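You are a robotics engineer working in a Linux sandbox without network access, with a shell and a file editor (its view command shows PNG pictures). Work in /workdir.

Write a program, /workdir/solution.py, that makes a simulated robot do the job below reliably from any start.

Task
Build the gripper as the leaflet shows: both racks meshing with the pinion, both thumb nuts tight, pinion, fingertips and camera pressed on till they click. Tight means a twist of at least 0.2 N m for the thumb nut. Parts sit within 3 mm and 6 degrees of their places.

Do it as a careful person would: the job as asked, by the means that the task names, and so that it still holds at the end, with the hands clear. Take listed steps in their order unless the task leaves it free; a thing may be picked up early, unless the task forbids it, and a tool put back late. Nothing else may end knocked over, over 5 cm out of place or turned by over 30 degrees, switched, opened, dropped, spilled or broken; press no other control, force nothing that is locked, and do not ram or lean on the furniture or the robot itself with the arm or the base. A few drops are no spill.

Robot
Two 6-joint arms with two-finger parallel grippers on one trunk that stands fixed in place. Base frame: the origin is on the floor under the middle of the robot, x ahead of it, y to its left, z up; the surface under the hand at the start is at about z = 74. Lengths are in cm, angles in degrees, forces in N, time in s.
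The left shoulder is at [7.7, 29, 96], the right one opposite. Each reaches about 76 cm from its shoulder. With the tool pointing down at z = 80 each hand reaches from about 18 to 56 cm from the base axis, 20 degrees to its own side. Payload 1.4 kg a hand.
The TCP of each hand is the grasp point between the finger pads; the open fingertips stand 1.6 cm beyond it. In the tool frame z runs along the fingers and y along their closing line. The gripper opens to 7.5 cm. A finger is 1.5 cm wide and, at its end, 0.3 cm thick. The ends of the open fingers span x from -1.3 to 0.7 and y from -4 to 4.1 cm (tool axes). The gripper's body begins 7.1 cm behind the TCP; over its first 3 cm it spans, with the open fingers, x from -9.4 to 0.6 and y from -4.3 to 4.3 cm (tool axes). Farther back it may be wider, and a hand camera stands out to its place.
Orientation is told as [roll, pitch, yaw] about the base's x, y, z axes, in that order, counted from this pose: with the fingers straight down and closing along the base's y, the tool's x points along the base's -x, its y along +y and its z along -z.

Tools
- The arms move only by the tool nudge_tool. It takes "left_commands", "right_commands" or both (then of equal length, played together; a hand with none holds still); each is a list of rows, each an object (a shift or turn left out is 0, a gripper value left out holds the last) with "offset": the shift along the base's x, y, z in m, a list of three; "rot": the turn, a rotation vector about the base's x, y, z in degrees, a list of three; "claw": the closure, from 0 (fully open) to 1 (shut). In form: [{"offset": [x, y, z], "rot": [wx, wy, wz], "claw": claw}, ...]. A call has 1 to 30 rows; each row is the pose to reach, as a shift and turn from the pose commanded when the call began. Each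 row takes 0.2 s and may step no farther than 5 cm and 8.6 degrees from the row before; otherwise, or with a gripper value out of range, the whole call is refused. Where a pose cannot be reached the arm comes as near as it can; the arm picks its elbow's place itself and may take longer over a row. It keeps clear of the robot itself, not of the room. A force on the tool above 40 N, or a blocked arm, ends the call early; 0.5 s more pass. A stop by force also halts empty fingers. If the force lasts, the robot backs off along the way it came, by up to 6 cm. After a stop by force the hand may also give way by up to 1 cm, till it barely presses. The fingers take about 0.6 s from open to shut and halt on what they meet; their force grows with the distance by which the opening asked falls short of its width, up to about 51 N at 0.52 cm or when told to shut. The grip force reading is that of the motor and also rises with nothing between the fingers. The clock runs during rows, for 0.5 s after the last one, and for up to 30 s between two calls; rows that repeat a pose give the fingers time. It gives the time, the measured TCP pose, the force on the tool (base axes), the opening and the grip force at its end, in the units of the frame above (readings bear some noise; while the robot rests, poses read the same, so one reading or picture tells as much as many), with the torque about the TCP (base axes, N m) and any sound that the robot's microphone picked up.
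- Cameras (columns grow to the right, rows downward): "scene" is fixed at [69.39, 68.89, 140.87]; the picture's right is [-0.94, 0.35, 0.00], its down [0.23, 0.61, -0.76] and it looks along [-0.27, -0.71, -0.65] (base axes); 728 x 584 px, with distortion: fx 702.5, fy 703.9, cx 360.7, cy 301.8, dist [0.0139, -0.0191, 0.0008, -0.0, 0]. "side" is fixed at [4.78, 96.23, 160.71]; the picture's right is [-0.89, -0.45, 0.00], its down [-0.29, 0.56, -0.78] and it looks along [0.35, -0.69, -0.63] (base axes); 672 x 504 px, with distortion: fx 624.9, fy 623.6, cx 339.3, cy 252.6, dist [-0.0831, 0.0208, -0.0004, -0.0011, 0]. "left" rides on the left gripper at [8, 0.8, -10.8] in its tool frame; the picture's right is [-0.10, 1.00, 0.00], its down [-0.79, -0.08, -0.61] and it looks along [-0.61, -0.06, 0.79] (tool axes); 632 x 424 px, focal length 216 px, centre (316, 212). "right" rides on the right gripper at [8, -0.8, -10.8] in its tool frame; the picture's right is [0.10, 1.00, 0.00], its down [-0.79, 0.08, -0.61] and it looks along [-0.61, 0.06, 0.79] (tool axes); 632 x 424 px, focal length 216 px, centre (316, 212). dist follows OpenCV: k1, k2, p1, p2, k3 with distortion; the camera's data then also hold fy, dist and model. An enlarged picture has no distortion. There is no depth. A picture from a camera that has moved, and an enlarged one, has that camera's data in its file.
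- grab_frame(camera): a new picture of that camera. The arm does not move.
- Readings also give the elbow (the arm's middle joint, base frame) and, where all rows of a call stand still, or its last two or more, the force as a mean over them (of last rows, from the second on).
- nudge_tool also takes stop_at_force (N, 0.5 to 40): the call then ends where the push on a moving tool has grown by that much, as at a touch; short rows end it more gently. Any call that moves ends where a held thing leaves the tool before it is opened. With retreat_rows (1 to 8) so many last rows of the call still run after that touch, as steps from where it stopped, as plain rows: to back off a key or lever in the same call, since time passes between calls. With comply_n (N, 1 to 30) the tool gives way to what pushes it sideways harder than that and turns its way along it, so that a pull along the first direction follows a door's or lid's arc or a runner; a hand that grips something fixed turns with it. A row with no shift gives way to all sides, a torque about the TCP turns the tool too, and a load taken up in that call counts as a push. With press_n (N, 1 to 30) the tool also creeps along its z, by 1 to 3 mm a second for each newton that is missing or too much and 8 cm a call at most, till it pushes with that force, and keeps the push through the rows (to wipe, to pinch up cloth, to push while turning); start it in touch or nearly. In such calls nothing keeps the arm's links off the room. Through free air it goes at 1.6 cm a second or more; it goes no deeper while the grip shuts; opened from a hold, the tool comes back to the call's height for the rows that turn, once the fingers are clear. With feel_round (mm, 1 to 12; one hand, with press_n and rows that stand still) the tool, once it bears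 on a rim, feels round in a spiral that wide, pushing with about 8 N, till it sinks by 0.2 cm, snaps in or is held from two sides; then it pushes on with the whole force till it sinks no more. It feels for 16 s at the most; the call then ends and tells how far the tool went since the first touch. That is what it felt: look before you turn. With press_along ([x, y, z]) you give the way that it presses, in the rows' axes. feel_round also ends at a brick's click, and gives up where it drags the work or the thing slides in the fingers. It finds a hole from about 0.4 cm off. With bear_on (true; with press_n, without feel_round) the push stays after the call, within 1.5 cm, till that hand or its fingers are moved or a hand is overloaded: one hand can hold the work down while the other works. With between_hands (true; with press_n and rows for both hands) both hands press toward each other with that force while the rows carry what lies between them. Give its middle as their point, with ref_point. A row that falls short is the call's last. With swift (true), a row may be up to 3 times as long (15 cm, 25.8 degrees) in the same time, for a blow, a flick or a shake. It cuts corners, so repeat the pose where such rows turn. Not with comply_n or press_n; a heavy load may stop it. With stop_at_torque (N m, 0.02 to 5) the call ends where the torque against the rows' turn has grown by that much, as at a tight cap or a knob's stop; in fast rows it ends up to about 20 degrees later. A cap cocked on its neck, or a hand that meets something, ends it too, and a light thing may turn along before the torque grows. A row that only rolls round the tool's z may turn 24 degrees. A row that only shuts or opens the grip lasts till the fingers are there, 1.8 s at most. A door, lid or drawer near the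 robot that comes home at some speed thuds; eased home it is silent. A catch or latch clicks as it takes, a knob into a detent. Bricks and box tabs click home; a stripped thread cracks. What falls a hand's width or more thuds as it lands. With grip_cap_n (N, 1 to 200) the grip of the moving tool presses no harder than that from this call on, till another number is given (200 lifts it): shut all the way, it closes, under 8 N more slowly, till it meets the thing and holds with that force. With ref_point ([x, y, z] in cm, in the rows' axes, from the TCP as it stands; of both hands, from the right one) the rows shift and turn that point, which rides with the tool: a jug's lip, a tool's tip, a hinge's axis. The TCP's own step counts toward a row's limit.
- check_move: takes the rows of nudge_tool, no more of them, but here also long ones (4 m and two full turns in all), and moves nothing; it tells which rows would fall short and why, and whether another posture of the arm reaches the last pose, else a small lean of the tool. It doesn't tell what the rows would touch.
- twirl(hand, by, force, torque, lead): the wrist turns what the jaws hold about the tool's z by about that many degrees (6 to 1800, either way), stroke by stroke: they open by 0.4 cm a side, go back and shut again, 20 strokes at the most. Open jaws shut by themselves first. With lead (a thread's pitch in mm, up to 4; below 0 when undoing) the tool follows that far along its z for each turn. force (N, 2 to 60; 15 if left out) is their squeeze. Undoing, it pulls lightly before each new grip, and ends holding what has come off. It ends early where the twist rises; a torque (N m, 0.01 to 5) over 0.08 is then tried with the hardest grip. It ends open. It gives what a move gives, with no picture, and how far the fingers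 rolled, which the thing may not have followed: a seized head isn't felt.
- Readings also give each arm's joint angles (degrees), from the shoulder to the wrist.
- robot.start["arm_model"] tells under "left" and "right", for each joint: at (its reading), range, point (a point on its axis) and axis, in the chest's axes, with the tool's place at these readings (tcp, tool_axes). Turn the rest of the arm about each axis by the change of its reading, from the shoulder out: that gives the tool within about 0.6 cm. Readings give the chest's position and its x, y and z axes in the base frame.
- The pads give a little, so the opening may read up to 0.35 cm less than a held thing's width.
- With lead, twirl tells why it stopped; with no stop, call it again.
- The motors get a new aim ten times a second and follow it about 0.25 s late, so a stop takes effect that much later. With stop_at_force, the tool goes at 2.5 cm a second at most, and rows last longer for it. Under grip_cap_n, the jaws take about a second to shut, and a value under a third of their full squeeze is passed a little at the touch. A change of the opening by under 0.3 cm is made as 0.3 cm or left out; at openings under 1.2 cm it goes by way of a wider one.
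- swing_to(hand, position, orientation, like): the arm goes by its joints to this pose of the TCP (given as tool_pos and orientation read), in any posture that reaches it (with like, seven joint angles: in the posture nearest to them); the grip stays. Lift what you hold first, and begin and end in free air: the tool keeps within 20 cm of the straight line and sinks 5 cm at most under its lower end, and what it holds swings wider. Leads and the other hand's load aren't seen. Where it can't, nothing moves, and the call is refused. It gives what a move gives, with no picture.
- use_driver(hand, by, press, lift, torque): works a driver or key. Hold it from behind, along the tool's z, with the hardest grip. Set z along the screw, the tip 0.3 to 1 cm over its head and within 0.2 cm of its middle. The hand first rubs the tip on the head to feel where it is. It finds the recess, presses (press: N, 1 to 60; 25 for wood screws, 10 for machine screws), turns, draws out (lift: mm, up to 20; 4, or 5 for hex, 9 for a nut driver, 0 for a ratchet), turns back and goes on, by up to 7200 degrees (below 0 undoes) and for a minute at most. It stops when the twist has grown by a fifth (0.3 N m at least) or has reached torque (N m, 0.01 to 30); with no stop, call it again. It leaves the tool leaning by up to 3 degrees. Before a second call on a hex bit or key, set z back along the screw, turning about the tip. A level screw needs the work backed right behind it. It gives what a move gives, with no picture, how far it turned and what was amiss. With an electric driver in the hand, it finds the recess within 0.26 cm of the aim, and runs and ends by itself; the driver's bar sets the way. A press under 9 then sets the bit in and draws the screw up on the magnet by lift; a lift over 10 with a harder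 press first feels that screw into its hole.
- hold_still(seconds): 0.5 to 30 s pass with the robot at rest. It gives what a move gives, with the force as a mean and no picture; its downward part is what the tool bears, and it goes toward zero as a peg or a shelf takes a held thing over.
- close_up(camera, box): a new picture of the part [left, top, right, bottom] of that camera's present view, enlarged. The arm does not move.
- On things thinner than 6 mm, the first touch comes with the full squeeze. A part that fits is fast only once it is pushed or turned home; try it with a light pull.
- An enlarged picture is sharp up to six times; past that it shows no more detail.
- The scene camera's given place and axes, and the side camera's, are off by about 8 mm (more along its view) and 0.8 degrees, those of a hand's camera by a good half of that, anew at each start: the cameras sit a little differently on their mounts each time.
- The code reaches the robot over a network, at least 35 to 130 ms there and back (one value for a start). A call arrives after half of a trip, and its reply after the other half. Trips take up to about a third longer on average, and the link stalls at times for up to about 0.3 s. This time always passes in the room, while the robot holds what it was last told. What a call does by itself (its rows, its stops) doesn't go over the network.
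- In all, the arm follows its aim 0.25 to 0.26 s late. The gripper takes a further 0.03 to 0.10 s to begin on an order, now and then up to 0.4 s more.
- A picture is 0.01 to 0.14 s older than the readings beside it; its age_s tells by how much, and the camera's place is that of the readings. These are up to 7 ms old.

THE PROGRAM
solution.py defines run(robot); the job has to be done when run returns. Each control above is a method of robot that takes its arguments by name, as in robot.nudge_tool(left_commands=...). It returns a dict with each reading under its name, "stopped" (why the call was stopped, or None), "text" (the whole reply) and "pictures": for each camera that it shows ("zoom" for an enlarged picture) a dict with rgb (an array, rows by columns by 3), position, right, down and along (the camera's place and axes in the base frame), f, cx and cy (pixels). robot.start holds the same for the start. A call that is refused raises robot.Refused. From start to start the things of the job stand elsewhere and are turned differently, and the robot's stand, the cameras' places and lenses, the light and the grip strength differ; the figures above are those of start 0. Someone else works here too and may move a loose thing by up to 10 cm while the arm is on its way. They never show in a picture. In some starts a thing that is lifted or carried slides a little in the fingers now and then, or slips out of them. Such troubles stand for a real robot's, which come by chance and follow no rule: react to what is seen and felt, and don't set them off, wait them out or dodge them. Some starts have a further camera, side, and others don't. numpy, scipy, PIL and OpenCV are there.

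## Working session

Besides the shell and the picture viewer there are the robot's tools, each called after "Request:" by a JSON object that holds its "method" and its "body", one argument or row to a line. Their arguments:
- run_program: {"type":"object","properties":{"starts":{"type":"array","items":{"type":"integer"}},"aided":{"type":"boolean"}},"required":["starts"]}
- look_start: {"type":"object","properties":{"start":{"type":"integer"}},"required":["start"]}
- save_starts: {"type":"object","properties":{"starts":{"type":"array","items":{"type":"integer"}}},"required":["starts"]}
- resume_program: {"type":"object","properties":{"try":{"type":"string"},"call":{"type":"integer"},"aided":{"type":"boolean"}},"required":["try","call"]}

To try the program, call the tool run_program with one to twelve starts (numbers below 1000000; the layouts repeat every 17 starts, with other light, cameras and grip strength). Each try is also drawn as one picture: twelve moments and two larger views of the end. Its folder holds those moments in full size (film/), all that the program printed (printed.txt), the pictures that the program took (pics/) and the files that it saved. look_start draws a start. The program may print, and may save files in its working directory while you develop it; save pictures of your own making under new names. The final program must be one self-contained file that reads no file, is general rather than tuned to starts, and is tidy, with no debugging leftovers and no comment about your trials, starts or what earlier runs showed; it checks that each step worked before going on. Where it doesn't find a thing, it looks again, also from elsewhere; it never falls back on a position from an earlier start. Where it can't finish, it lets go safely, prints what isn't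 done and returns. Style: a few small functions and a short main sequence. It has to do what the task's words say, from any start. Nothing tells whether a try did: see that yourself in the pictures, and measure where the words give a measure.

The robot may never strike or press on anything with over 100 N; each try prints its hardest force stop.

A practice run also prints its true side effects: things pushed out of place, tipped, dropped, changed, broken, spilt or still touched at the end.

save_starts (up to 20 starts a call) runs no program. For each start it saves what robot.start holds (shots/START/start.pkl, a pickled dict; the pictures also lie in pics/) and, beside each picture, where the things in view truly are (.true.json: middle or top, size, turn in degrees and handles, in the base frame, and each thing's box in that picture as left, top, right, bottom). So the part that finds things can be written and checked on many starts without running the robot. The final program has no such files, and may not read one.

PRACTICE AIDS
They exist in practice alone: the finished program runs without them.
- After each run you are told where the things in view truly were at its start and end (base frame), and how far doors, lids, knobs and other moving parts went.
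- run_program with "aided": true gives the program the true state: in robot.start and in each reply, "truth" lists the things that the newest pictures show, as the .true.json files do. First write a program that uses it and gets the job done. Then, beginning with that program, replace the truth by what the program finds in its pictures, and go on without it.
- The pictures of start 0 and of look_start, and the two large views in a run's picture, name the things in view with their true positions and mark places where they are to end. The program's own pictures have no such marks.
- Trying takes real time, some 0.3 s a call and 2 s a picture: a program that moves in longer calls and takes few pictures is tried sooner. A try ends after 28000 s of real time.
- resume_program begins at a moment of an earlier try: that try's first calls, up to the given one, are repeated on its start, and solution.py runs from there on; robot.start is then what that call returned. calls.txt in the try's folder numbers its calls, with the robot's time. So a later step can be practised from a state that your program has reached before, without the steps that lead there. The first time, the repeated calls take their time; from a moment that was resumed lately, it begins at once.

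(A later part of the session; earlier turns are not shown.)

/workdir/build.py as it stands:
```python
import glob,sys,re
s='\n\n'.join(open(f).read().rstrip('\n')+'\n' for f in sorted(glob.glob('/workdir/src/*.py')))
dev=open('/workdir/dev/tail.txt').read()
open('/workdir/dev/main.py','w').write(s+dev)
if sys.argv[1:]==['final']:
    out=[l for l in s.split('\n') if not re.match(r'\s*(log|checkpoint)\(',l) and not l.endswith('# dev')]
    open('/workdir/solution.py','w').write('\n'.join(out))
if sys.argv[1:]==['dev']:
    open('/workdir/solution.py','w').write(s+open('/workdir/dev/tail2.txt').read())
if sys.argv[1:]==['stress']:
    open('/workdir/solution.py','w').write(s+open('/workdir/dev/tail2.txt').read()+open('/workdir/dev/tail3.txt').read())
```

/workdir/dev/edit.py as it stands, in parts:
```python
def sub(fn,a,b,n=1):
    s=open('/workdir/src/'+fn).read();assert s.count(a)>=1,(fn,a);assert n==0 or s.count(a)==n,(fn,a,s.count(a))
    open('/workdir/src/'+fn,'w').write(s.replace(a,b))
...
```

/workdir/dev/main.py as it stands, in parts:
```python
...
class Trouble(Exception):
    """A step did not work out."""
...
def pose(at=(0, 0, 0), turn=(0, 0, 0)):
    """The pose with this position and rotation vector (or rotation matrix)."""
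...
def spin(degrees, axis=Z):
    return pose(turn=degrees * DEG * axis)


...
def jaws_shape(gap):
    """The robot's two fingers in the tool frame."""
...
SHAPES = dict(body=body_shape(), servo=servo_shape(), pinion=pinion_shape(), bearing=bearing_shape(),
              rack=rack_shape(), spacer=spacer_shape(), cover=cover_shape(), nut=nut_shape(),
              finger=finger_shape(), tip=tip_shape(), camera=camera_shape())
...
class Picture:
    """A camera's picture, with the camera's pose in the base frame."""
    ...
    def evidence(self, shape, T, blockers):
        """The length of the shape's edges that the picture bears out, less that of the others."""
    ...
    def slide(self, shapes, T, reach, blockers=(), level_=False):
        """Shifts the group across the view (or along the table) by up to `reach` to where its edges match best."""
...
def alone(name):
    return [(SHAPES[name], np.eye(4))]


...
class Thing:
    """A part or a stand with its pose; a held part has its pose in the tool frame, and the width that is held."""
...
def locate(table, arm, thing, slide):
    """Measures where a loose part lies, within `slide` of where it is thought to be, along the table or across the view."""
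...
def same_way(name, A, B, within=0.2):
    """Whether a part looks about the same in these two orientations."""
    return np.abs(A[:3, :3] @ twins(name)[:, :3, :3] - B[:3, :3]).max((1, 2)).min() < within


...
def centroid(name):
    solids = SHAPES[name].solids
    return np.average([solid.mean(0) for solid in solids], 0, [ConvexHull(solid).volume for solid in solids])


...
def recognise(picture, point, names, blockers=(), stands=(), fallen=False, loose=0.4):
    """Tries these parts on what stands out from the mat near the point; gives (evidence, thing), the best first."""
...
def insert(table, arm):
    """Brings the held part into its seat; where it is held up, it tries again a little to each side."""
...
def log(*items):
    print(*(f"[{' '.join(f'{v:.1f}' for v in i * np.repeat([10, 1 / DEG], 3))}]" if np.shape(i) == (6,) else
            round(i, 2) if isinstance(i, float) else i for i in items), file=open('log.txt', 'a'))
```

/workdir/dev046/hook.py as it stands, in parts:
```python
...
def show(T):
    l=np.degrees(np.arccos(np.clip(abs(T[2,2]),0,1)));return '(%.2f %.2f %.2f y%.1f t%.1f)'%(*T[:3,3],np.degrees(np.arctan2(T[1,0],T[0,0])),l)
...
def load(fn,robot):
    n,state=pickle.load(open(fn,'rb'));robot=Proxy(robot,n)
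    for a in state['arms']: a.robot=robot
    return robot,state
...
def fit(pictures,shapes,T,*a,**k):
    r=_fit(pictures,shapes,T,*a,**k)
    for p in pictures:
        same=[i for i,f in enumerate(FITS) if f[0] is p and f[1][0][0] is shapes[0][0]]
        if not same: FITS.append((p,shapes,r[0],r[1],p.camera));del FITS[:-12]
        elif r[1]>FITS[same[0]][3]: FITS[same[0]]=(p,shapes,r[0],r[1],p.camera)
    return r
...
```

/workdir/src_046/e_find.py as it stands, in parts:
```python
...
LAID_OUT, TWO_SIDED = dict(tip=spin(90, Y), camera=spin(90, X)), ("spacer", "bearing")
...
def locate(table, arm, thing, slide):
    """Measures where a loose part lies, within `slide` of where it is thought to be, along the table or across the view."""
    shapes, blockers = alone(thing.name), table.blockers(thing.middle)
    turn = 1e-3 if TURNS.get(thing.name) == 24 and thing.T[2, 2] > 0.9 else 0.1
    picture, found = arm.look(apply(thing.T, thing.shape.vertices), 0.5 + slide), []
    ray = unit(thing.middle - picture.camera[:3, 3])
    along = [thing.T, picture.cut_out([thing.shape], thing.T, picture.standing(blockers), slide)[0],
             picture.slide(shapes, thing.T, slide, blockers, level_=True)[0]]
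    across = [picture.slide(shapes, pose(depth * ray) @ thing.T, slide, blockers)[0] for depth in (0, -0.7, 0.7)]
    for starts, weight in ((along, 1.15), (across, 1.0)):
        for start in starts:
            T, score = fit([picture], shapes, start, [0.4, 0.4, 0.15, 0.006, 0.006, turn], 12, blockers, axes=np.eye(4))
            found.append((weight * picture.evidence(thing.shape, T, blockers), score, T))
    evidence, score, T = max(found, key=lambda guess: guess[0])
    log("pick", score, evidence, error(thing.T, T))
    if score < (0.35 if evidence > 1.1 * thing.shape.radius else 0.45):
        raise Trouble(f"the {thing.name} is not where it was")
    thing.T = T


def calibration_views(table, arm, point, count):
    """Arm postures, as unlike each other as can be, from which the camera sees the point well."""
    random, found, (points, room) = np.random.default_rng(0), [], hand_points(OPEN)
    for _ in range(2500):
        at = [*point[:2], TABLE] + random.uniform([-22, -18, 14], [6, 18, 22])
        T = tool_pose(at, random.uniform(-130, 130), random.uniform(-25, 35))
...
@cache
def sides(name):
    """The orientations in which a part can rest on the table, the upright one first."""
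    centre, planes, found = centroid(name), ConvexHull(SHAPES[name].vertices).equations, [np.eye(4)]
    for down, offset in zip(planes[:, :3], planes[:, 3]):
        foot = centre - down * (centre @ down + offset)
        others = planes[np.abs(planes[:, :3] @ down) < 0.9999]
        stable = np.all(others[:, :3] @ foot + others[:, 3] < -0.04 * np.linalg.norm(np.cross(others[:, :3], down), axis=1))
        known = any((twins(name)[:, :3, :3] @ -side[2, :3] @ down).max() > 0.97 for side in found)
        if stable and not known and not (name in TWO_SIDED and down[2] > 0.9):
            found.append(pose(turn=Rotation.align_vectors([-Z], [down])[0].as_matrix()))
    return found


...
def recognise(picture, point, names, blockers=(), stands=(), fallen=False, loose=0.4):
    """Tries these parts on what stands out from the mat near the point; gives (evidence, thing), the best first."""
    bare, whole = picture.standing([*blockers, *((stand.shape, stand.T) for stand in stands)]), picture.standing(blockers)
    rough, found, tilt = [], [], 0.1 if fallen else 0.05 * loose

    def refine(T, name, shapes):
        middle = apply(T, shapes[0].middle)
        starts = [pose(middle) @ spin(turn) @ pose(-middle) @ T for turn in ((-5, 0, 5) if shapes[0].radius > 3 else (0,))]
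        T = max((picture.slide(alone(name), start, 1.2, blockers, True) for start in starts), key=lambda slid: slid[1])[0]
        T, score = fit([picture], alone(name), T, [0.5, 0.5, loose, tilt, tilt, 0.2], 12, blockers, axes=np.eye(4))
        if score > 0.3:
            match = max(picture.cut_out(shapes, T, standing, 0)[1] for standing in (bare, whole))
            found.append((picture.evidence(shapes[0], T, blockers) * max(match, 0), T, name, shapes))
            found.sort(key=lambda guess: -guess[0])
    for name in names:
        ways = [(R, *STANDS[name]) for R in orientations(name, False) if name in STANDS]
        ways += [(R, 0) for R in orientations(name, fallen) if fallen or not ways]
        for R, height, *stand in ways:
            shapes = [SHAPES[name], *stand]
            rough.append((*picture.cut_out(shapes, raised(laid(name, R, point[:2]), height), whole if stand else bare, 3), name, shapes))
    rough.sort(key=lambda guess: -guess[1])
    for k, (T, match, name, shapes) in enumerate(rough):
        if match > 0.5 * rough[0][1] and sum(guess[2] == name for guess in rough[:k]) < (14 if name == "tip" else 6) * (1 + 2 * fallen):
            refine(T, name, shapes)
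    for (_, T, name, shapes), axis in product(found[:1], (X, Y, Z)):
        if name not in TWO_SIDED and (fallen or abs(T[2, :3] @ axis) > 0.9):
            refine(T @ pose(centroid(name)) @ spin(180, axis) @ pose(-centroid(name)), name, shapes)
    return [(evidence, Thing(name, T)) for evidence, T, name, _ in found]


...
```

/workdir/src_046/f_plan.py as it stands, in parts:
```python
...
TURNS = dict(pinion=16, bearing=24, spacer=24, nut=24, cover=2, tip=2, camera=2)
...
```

View /workdir/dev/m.png

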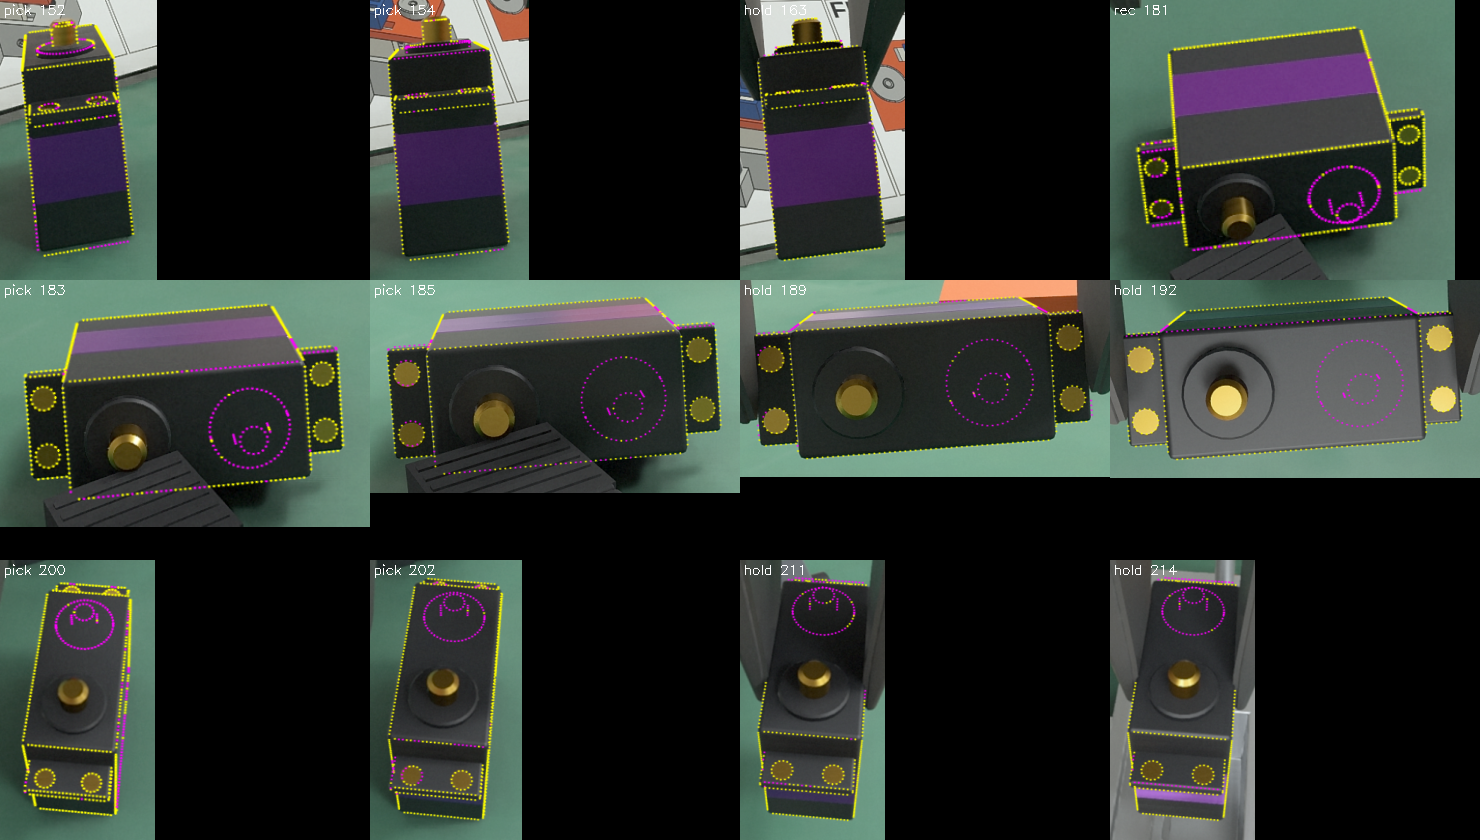

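```bash
cd /workdir/dev046 && S=1,2,3,4,5,6,7,8,9,10,11,12,13,14,15 && (export OMP_NUM_THREADS=1; (python3 rec.py $(for s in 78 80 81 82 83; do echo 046_start$s:$S; done) > a.txt 2>&1 &) ; timeout 570 python3 rec.py $(for s in 84 85 86 87 88 89; do echo 046_start$s:$S; done) > b.txt 2>&1); cat a.txt b.txt | cut -c1-150
```

```text
046_start78 187
046_start80 184
046_start81 182
046_start84 193
046_start85 198
046_start86 178
```

```bash
cd /workdir && cat src/d_world.py | head -150
```

```text
# ---------------------------------------------------------------- what stands on the table

CELL = 0.5
GRID = np.stack(np.meshgrid(np.arange(0, 100, CELL), np.arange(-80, 80, CELL), [TABLE], indexing="ij"), -1)[:, :, 0]
POSTS = np.array([[-7, 0, 12], [6, 30, 8], [6, -30, 8]])  # the robot's mast and its arms' bases: x, y and radius


def leeway(arm, q, points):
    """How far these points of the hand keep from where the robot, going by its motors, would stop the arm."""
    points = apply(arm.chain(q)[0], points)
    return min(off_board(points).min() - 2.1, (cdist(points[:, :2], POSTS[:, :2]) - POSTS[:, 2]).min())


def bulk(arm, q):
    """Points that stand for the hand and the arm, each with how thick it is there."""
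    T, _, joints = arm.chain(q + arm.bias)
    hand, limbs = apply(T, hand_points(arm.gap)[0][::4]), np.linspace(joints[1:3], joints[2:4], 7).reshape(-1, 3)
    return np.vstack([hand, limbs]), np.r_[np.full(len(hand), 0.5), np.full(len(limbs), 4.5)]


def apart(one, other):
    return (cdist(one[0], other[0]) - one[1][:, None] - other[1]).min()


class Thing:
    """A part or a stand with its pose; a held part has its pose in the tool frame, and the width that is held."""

    def __init__(self, name, T, shape=None, width=None):
        self.name, self.T, self.shape, self.width = name, T, shape or SHAPES[name], width

    @property
    def middle(self):
        return apply(self.T, self.shape.middle)

    @property
    def top(self):
        return apply(self.T, self.shape.vertices)[:, 2].max()


class Table:
    """The loose parts, the body with the parts built in so far, and whatever else is in the way."""

    def __init__(self, arms):
        self.arms, self.loose, self.stands, self.tours = arms, [], [], 0
        self.lost, self.trying, self.shunned = None, None, []  # a lost part's last place; (arm, tool pose) tried and failed
        self.body, self.built, self.helper = None, [("body", np.eye(4))], None
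        self.free_twists = [0.12]  # what the wrist reads while a nut turns freely
        self.mat, self.heights = np.ones(GRID.shape[:2], np.uint8), np.zeros(GRID.shape[:2])

    def things(self, but=None):
        built = [Thing(name, self.body @ at) for name, at in self.built] if self.body is not None else []
        return [thing for thing in self.loose + self.stands + built if thing is not but]

    def add(self, thing):
        thing.T = raised(thing.T, max(TABLE - apply(thing.T, thing.shape.vertices)[:, 2].min(), 0))
        self.loose.append(thing)
        if thing.name in STANDS and thing.T[2, 2] > 0.9 and thing.T[2, 3] > TABLE + 0.7:
            self.stands.append(Thing("stand", thing.T, STANDS[thing.name][1]))

    def blockers(self, point, but=None):
        """The things that may hide something near the point."""
        return [(thing.shape, thing.T, 0.1) for thing in self.things(but)
                if np.linalg.norm(thing.middle - point) < 16 and thing not in self.stands]

    def assembly(self):
        return [(SHAPES[name], at) for name, at in self.built]

    def seat(self):
        """Where the next part of the leaflet goes, in the base frame."""
        name, parent, at = STEPS[len(self.built) - 1]
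        if name == "rack":
            at = at @ pose(PITCH_RADIUS * rotvec(self.built[2][1])[2] * X)
        return self.body @ self.built[parent][1] @ at

    def mate(self):
        """Which of the built-in parts the next one has to suit."""
        name, parent, _ = STEPS[len(self.built) - 1]
        return 2 if name == "rack" else parent

    def cell(self, points):
        index = np.round((points[..., :2] - GRID[0, 0, :2]) / CELL).astype(int).clip(0, np.array(self.mat.shape) - 1)
        return index[..., 0], index[..., 1]

    def votes(self, pictures, things=()):
        """For each cell, the share of the pictures that show neither the mat there nor one of these things."""
        seen, taken = 0.05, 0.0
        for picture in pictures:
            known = picture.silhouette([*picture.blockers, *((thing.shape, thing.T) for thing in things)])
            clear = 1 - cv2.dilate(known, np.ones((9, 9)))
            weight = (np.linalg.norm(GRID - picture.camera[:3, 3], axis=-1) / 35).clip(1) ** -4
            seen += weight * picture.on_grid(clear, GRID + 0.8 * Z)
            taken += weight * picture.on_grid(clear & cv2.dilate(1 - picture.mat(), np.ones((3, 3))), GRID + 0.8 * Z)
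        return taken / seen, seen > 0.1

    def chart(self, pictures):
        """Maps the mat; what stands beyond it, like the leaflet, is taken to rise steeply from its edge."""
        share, seen = self.votes(pictures)
        near, sure = (cv2.morphologyEx(((share > least) | ~seen).astype(np.uint8), cv2.MORPH_OPEN, np.ones((21, 21)))
                      for least in (0.25, 0.5))
        self.mat = 1 - cv2.dilate(near, np.ones((5, 5)))
        self.heights = (2.5 * CELL * cv2.distanceTransform(sure, cv2.DIST_L2, 3)).clip(0, 25) * (GRID[..., 0] > 48)

    def clearance(self, points, room, things):
        """How much more than the room they need the points keep from the table and from these things."""
        least = (points[:, 2] - room - TABLE - self.heights[self.cell(points)]).min() + 0.1
        for thing in things:
            near = np.linalg.norm(points - thing.middle, axis=1) < thing.shape.radius + 3
            if near.any():
                least = min(least, (thing.shape.distance(apply(inv(thing.T), points[near])) - room[near]).min())
        return least

    def other(self, arm):
        return self.arms[arm is self.arms[0]]

    def route(self, arm, T):
        """The joints' path to pose T, in an arc just high enough to clear everything; and its room to spare."""
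        points, room = hand_points(max(arm.gap, arm.opening))
        if arm.held:
            load = apply(arm.held.T, arm.held.shape.cloud())
            points, room = np.vstack([points, load]), np.r_[room, np.zeros(len(load))]
        things, goal, other, ways = self.things(), arm.solve(T), bulk(self.other(arm), self.other(arm).q), []

        def spare(q):
            return np.array([self.clearance(apply(arm.tool(q), points), room, things) - 2.2,
                             leeway(arm, q, points) - 1.5, apart(bulk(arm, q), other) - 4.5])
        first, last = ((spare(q) - 0.3).clip(max=0) for q in (arm.q, goal))
        excused = first, np.minimum(first, last) * [0, 1, 1], last
        for height in min(arm.tool()[2, 3], T[2, 3]) + np.array([0, 2, 4, 7, 10, 14, 18, 22]):
            corners = [arm.q, arm.lifted(arm.q, height), arm.lifted(goal, height), goal]
            path = [(a + (b - a) * s, less) for a, b, less in zip(corners, corners[1:], excused) if np.any(a != b)
                    for s in np.linspace(0, 1, int((np.abs(b - a) * [1.5, 1.5, 1, 1, 1, 0.6]).max() / (4.5 * DEG)) + 2)[1:]]
            ways.append(([q for q, _ in path] or [goal], min(((spare(q) - less).min() for q, less in path), default=1)))
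            if ways[-1][1] > 0:
                break
        return max(ways, key=lambda way: way[1])

    def travel(self, arm, T):
        path, spare = self.route(arm, T)
        log("travel", arm.side, spare) if spare <= 0 else None  # dev
        arm.follow(path)
        if arm.adrift:
            arm.anchor()

    def make_way(self, worker=None):
        """Sends every arm but the worker to its own side, clear of the work."""
        order, self.helper = sorted(self.arms, key=lambda arm: arm is not self.helper), None
        for arm in order:
            side = 1 if arm.side == "left" else -1
            away = tool_pose([20, side * 54, TABLE + 24], side * 60, 10)
            if arm is not worker and np.linalg.norm(arm.tool()[:3, 3] - away[:3, 3]) > 8:
```

```bash
cd /workdir/dev046 && cat > flips.py <<'E'
from hook import *
from collections import defaultdict
def pic(o):
    d=json.load(open(o['file'][:-3]+'json'));d['rgb']=cv2.imread(o['file'])[...,::-1].copy()
    p=M.Picture(d,o['camera']);p.blockers=[(M.jaws_shape(o['gap']),o['tool'],.04)];return p
D=defaultdict(list)
for fn in sorted(glob.glob('/workdir/data/seen_046_*.pkl')):
  for o in pickle.load(open(fn,'rb')):
    if o['kind']!='pick' or o['name'] in M.TWO_SIDED: continue
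    n=o['name'];sh=M.SHAPES[n];p=pic(o);bl=[(M.SHAPES[k],T,m) for k,T,m in o['blockers'] if k]
    T=o['out'][0];e0=p.evidence(sh,T,bl);c=M.centroid(n)
    for k,ax in enumerate(np.eye(3)):
        F=T@M.pose(c)@M.spin(180,ax)@M.pose(-c)
        if M.same_way(n,T,F): continue
        F=p.slide(M.alone(n),F,.5,bl)[0] if 0 else F
        F2,sc=M.fit([p],M.alone(n),F,[.2]*3+[.02]*3,12,bl)
        D[n,k].append((p.evidence(sh,F2,bl)-e0,e0,o['run'][-2:],o['call']))
for k,v in sorted(D.items()):
    v.sort(reverse=True);print(k,len(v),'median %.1f of %.1f'%(np.median([x[0] for x in v]),np.median([x[1] for x in v])),' '.join('%.1f/%.1f(%s:%d)'%x for x in v[:7]))
E
time python3 flips.py
```

```text
('camera', 0) 24 median -3.2 of 4.9 -0.1/3.5(80:1514) -0.1/4.7(80:1512) -0.4/3.7(78:1464) -0.5/3.8(85:1479) -0.6/3.5(85:1477) -0.7/4.4(84:1506) -0.9/3.4(84:1504)
('camera', 1) 24 median -3.2 of 4.9 -0.1/3.5(80:1514) -0.1/4.7(80:1512) -0.4/3.7(78:1464) -0.5/3.8(85:1479) -0.6/3.5(85:1477) -0.7/4.4(84:1506) -0.9/3.4(84:1504)
('cover', 0) 12 median -10.3 of 34.2 -8.7/29.0(86:474) -9.6/33.4(84:642) -9.7/33.5(85:580) -9.8/33.7(81:585) -10.1/33.4(78:619) -10.2/33.7(86:472) -10.3/34.6(80:561)
('cover', 1) 12 median -10.3 of 34.2 -8.7/29.0(86:474) -9.5/33.4(84:642) -9.7/33.5(85:580) -9.9/33.7(81:585) -10.1/33.4(78:619) -10.2/33.7(86:472) -10.3/34.6(80:561)
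('finger', 0) 36 median -10.1 of 10.2 -5.9/8.2(81:1203) -7.3/8.9(86:1108) -7.5/9.9(78:1225) -7.5/9.3(86:1161) -7.6/10.7(80:1293) -8.0/7.2(81:1205) -8.1/10.3(85:1237)
('finger', 1) 36 median -11.0 of 10.2 -7.9/7.2(81:1205) -8.4/8.2(81:1203) -9.3/8.8(86:1096) -9.3/8.6(81:1160) -9.7/8.6(78:1227) -9.8/9.3(86:1161) -9.8/9.0(86:1163)
('finger', 2) 36 median -8.4 of 10.2 -5.9/8.8(86:1096) -6.1/9.2(80:1295) -6.4/7.2(81:1205) -6.4/9.4(81:1158) -6.4/8.6(78:1227) -6.6/9.3(86:1161) -6.9/8.9(85:1239)
('nut', 0) 34 median -1.7 of 5.3 -0.8/-1.4(85:627) -0.8/3.2(86:818) -0.9/4.9(84:923) -1.0/3.3(86:839) -1.2/5.7(84:695) -1.2/5.2(84:697) -1.3/2.0(85:658)
('nut', 1) 34 median -1.7 of 5.3 -0.8/-1.4(85:627) -0.8/3.2(86:818) -1.0/3.3(86:839) -1.1/4.9(84:923) -1.1/5.2(84:697) -1.2/2.0(85:658) -1.3/5.7(84:695)
('pinion', 0) 14 median -0.7 of 6.1 -0.1/6.3(81:207) -0.3/6.1(81:209) -0.3/6.2(84:216) -0.4/6.7(84:199) -0.5/6.4(86:158) -0.6/5.8(86:160) -0.7/6.8(80:170)
('pinion', 1) 14 median -0.7 of 6.1 -0.1/6.3(81:207) -0.3/6.1(81:209) -0.3/6.2(84:216) -0.4/6.7(84:199) -0.5/6.4(86:158) -0.6/5.8(86:160) -0.7/6.8(80:170)
('rack', 0) 34 median -8.4 of 11.6 -3.5/11.4(85:327) -4.8/10.2(81:351) -5.6/11.7(80:389) -5.9/11.6(81:349) -6.1/12.3(84:322) -6.4/11.1(80:387) -7.0/11.5(85:372)
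('rack', 1) 34 median -7.7 of 11.6 -4.6/11.8(85:393) -5.0/10.2(84:342) -5.3/10.5(78:298) -5.5/11.5(85:395) -5.8/11.9(78:296) -6.0/11.4(85:327) -6.3/10.3(84:441)
('rack', 2) 34 median -9.7 of 11.6 -5.6/9.3(85:312) -7.8/10.3(84:441) -7.8/11.4(78:344) -7.8/11.1(84:439) -7.9/10.2(84:342) -8.0/11.4(85:327) -8.1/12.1(85:310)
('servo', 0) 26 median -7.9 of 9.8 -3.7/6.2(79:154) -4.4/6.7(79:152) -5.1/6.8(79:200) -5.9/7.4(79:202) -6.5/9.0(86:96) -6.8/10.8(85:160) -7.0/8.0(86:94)
('servo', 1) 26 median -8.1 of 9.8 -3.1/6.2(79:154) -4.0/6.7(79:152) -5.0/6.8(79:200) -5.8/7.4(79:202) -6.5/9.0(86:96) -6.8/10.8(85:160) -6.9/10.7(86:108)
('servo', 2) 26 median -1.5 of 9.8 2.9/9.9(79:183) 1.5/6.8(79:200) 1.2/7.4(79:202) 1.0/9.5(79:185) 0.3/6.7(79:152) -0.0/6.2(79:154) -0.4/9.7(84:138)
('tip', 0) 66 median -0.9 of 4.4 1.2/3.4(84:1313) 0.8/3.9(81:1268) 0.8/4.2(84:1311) 0.3/4.3(81:1352) 0.1/4.4(78:1294) 0.1/4.5(78:1359) 0.0/3.7(85:1373)
('tip', 1) 66 median -0.9 of 4.4 1.2/3.4(84:1313) 0.8/3.9(81:1268) 0.8/4.2(84:1311) 0.3/4.3(81:1352) 0.1/4.4(78:1294) 0.1/4.5(78:1359) 0.0/3.7(85:1373)
real	0m26.606s
user	0m23.377s
sys	0m0.343s
```

```bash
cd /workdir && cat dev046/a.txt dev046/b.txt | cut -c1-100; pkill -f rec.py; cat > /tmp/e.py <<'E'
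import sys;sys.path.insert(0,'/workdir/dev')
from edit import *
f='/workdir/src/e_find.py'
sub(f,'''    turn = 1e-3 if TURNS.get(thing.name) == 24 and thing.T[2, 2] > 0.9 else 0.1
''','''    spread = [0.4, 0.4, 0.15, 0.006, 0.006, 1e-3 if TURNS.get(thing.name) == 24 and thing.T[2, 2] > 0.9 else 0.1]
''')
sub(f,'''            T, score = fit([picture], shapes, start, [0.4, 0.4, 0.15, 0.006, 0.006, turn], 12, blockers, axes=np.eye(4))
''','''            T, score = fit([picture], shapes, start, spread, 12, blockers, axes=np.eye(4))
''')
sub(f,'''        raise Trouble(f"the {thing.name} is not where it was")
    thing.T = T
''','''        raise Trouble(f"the {thing.name} is not where it was")
    thing.T = T
    if thing.name not in TURNS:
        other = fit([picture], shapes, half_turn(thing.name, T, Z), spread, 12, blockers, axes=np.eye(4))[0]
        log("other way", picture.evidence(thing.shape, other, blockers), picture.evidence(thing.shape, T, blockers))
        if picture.evidence(thing.shape, other, blockers) > 0.3 + 1.07 * max(picture.evidence(thing.shape, T, blockers), 5):
            table.loose.append(Thing(thing.name, other))
            raise Trouble(f"the {thing.name} lies the other way round")
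''')
sub(f,'''@cache
def sides(name):''','''def half_turn(name, T, axis):
    """The pose in which the part fills about the same room, turned end for end about one of its axes."""
    return T @ pose(centroid(name)) @ spin(180, axis) @ pose(-centroid(name))


@cache
def sides(name):''')
sub(f,'''    for (_, T, name, shapes), axis in product(found[:1], (X, Y, Z)):
        if name not in TWO_SIDED and (fallen or abs(T[2, :3] @ axis) > 0.9):
            refine(T @ pose(centroid(name)) @ spin(180, axis) @ pose(-centroid(name)), name, shapes)
''','''    for _ in range(3 * bool(found)):
        best, T, name, shapes = found[0]
        for axis in (X, Y, Z):
            if name not in TWO_SIDED and (fallen or abs(T[2, :3] @ axis) > 0.9):
                refine(half_turn(name, T, axis), name, shapes)
        if found[0][0] == best:
            break
''')
E
python3 /tmp/e.py; grep -n "^TURNS" -A2 src/*.py; python3 build.py; sed -n 1,45p src/f_plan.py
```

```text
046_start78 187
046_start80 184
046_start81 182
046_start82 194
046_start84 193
046_start85 198
046_start86 178
src/f_plan.py:17:TURNS = dict(pinion=16, bearing=24, spacer=24, nut=24, cover=2, tip=2, camera=2)
src/f_plan.py-18-# A thumb nut's strokes: their angle and the hand's possible headings in degrees, and the hand's height over the nut.
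src/f_plan.py-19-STROKE, HEADINGS, NUT_GRIP = 180, range(0, 360, 15), 2.2
# ---------------------------------------------------------------- choosing hands and grasps

# Where a part can be pinched: the closing axis, the width, the point, and the cost of choosing that grip.
GRIPS = dict(body=[(Y, 5.8, (2, 0, 2.6), 0), (Y, 5.8, (-2, 0, 2.6), 0)],
             servo=[(Y, 2.0, (1, 0, 3.45), 0), (X, 5.4, (1, 0, 2.9), 1.5), (Z, 3.75, (1.8, 0, 1.87), 4)],
             pinion=[(Y, 2.7, (0, 0, 0.72), 0), (spin(11.25)[:3, 1], 2.67, (0, 0, 0.5), 4)],
             bearing=[(Y, 2.2, (0, 0, 0.62), 0), (Z, 0.68, (0, 0, 0.34), 4)],
             rack=[(Y, 0.81, (1.79, 0, 3.7), 0), (X, 1.14, (1.79, 0, 3.7), 0.2), (X, 6.4, (0, 0.16, 2.0), 6),
                   (Z, 2.69, (-0.3, 0.1, 1.35), 6)],
             spacer=[(Y, 1.4, (0, 0, 1.5), 0), (Z, 2.3, (0, 0, 1.15), 4)],
             cover=[(Y, 5.8, (0, 0, 0.3), 0)],
             nut=[(Y, 2.5, (0, 0, 0.85), 0), (Z, 1.3, (0, 0, 0.65), 4)],
             finger=[(X, 1.29, (0, 1.87, 2.8), 0), (Y, 1.77, (0, 1.87, 2.8), 0.2)],
             tip=[(Y, 2.28, (0, 0, 1.4), 0), (X, 1.49, (0, 0, 1.4), 1.5), (Z, 2.5, (0, 0, 1.25), 1.5)],
             camera=[(X, 2.2, (0, 0, 1.7), 0), (Y, 1.6, (0, 0, 1.7), 1.5), (Z, 3.2, (0, 0, 1.6), 1.5)])
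# In how many turns about its upright axis a part looks the same.
TURNS = dict(pinion=16, bearing=24, spacer=24, nut=24, cover=2, tip=2, camera=2)
# A thumb nut's strokes: their angle and the hand's possible headings in degrees, and the hand's height over the nut.
STROKE, HEADINGS, NUT_GRIP = 180, range(0, 360, 15), 2.2


@cache
def twins(name):
    count = TURNS.get(name, 1)
    return np.array([spin(360 * k / count) for k in range(count)])


@cache
def grasps(name, off_middle):
    """The tool's poses in the part's frame, all round each closing axis; the width held at each, and its cost."""
    poses, widths, costs = [], [], []
    shifts = [(0, 0), *ring(0.5, 4)] if off_middle else [(0, 0)]
    for (axis, width, point, cost), flip, angle, (dx, dz) in product(GRIPS[name], (1, -1), range(0, 360, 10), shifts):
        along = spin(angle, axis)[:3, :3] @ (X if axis[2] else -Z)
        slant = abs((angle + 45) % 90 - 45) * DEG
        beyond = (0.5 - 0.6 * np.sin(slant)) / np.cos(slant)
        T = pose(point, np.c_[np.cross(flip * axis, along), flip * axis, along]) @ pose([dx, 0, dz + beyond - 1.55])
        if SHAPES[name].distance(apply(T, np.array([[-0.2, 0, 1.1]]))) < 0.1 or dx == dz == 0:
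            poses.append(T)
            widths.append(width)
            costs.append(cost + 4 * np.hypot(dx, dz))
    return np.array(poses), np.array(widths), np.array(costs)


def laid(name, R, xy):Traceback (most recent call last):
  File "/tmp/e.py", line 4, in <module>
    sub(f,'''    turn = 1e-3 if TURNS.get(thing.name) == 24 and thing.T[2, 2] > 0.9 else 0.1
    ~~~^^^^^^^^^^^^^^^^^^^^^^^^^^^^^^^^^^^^^^^^^^^^^^^^^^^^^^^^^^^^^^^^^^^^^^^^^^^^^^^^^^^^^
    ''','''    spread = [0.4, 0.4, 0.15, 0.006, 0.006, 1e-3 if TURNS.get(thing.name) == 24 and thing.T[2, 2] > 0.9 else 0.1]
    ^^^^^^^^^^^^^^^^^^^^^^^^^^^^^^^^^^^^^^^^^^^^^^^^^^^^^^^^^^^^^^^^^^^^^^^^^^^^^^^^^^^^^^^^^^^^^^^^^^^^^^^^^^^^^^^^^^^^^^^^
    ''')
    ^^^^
  File "/workdir/dev/edit.py", line 2, in sub
    s=open('/workdir/src/'+fn).read();assert s.count(a)>=1,(fn,a);assert n==0 or s.count(a)==n,(fn,a,s.count(a))
      ~~~~^^^^^^^^^^^^^^^^^^^^
FileNotFoundError: [Errno 2] No such file or directory: '/workdir/src//workdir/src/e_find.py'
```

```bash
cd /workdir && sed -i "s#f='/workdir/src/e_find.py'#f='e_find.py'#" /tmp/e.py && python3 /tmp/e.py && python3 build.py && rm -rf devx && mkdir devx && cp dev046/*.py devx/ && cp dev/main.py devx/ && cd devx && cat > t79.py <<'E'
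from hook import *
M.fit=_fit if 0 else M.fit
def pic(o):
    d=json.load(open(o['file'][:-3]+'json'));d['rgb']=cv2.imread(o['file'])[...,::-1].copy()
    p=M.Picture(d,o['camera']);p.blockers=[(M.jaws_shape(o['gap']),o['tool'],.04)];return p
class A:
    def look(s,*a): return s.p
class Tb:
    def blockers(s,*a): return s.b
L=[];M.log=lambda *a:L.append(a);n=0;worst={}
for fn in sorted(glob.glob('/workdir/data/seen_046_*.pkl')):
  for o in pickle.load(open(fn,'rb')):
    bl=[(M.SHAPES[k],T,m) for k,T,m in o['blockers'] if k]
    if o['kind']=='rec':
        t=time.time();r=M.recognise(pic(o),o['point'],o['names'],bl,(),True);print(o['run'],o['call'],[(round(e,1),t.name,show(t.T)) for e,t in r[:3]],round(time.time()-t,1))
    if o['kind']!='pick' or o['name'] in M.TURNS: continue
    a,tb=A(),Tb();a.p=pic(o);tb.b=bl;tb.loose=[];n+=1
    try: M.locate(tb,a,M.Thing(o['name'],o['T']),o['slide'])
    except M.Trouble as e: print(o['run'],o['call'],e,L[-1])
    else:
        if o['name']=='servo': print('  ',o['run'],o['call'],np.round(L[-1][1:],1))
print(n)
E
python3 t79.py
```

```text
   046_start78 127 [ 9.7 10.8]
   046_start78 129 [ 9.4 10.9]
   046_start79 152 [7.  6.7]
   046_start79 154 [6.1 6.2]
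046_start79 181 [(9.0, 'servo', '(51.20 -1.42 74.67 y-137.4 t78.1)'), (8.4, 'servo', '(49.72 -2.76 74.69 y42.7 t77.8)'), (3.7, 'servo', '(49.73 -2.79 74.77 y42.3 t84.7)')] 1.4
046_start79 183 the servo lies the other way round ('other way', 11.03717414571028, 10.031892650688677)
   046_start79 185 [10.2  9.5]
046_start79 200 the servo lies the other way round ('other way', 8.430090913730647, 6.817612568151367)
046_start79 202 the servo lies the other way round ('other way', 8.643213206817334, 7.370423621313314)
   046_start80 97 [ 7.9 10.6]
   046_start80 99 [9.2 9.7]
   046_start81 144 [7.9 9.4]
   046_start81 146 [7.9 9.3]
   046_start81 162 [ 8.9 11.1]
   046_start81 164 [ 8.7 10.1]
   046_start82 111 [11.  12.8]
   046_start82 113 [8.2 9. ]
   046_start84 115 [ 9.6 10.1]
   046_start84 117 [ 9.7 10.5]
   046_start84 136 [ 9.2 10.9]
   046_start84 138 [8.9 9.7]
   046_start85 139 [ 7.8 10.1]
   046_start85 141 [ 8.6 10.5]
   046_start85 160 [ 8.8 10.8]
   046_start85 162 [7.5 9.8]
046_start85 650 [] 0.7
046_start85 654 [(3.0, 'nut', '(61.89 -9.13 75.21 y83.5 t89.9)'), (3.0, 'nut', '(61.89 -9.14 75.21 y83.5 t90.0)'), (3.0, 'nut', '(61.89 -9.13 75.21 y-96.5 t90.0)')] 0.7
   046_start86 94 [6.4 8. ]
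   046_start86 96 [7.4 9. ]
   046_start86 108 [ 9.  10.7]
   046_start86 110 [7.7 9.6]
112
```

```bash
cd /workdir && python3 build.py dev
```

```text
(no output)
```

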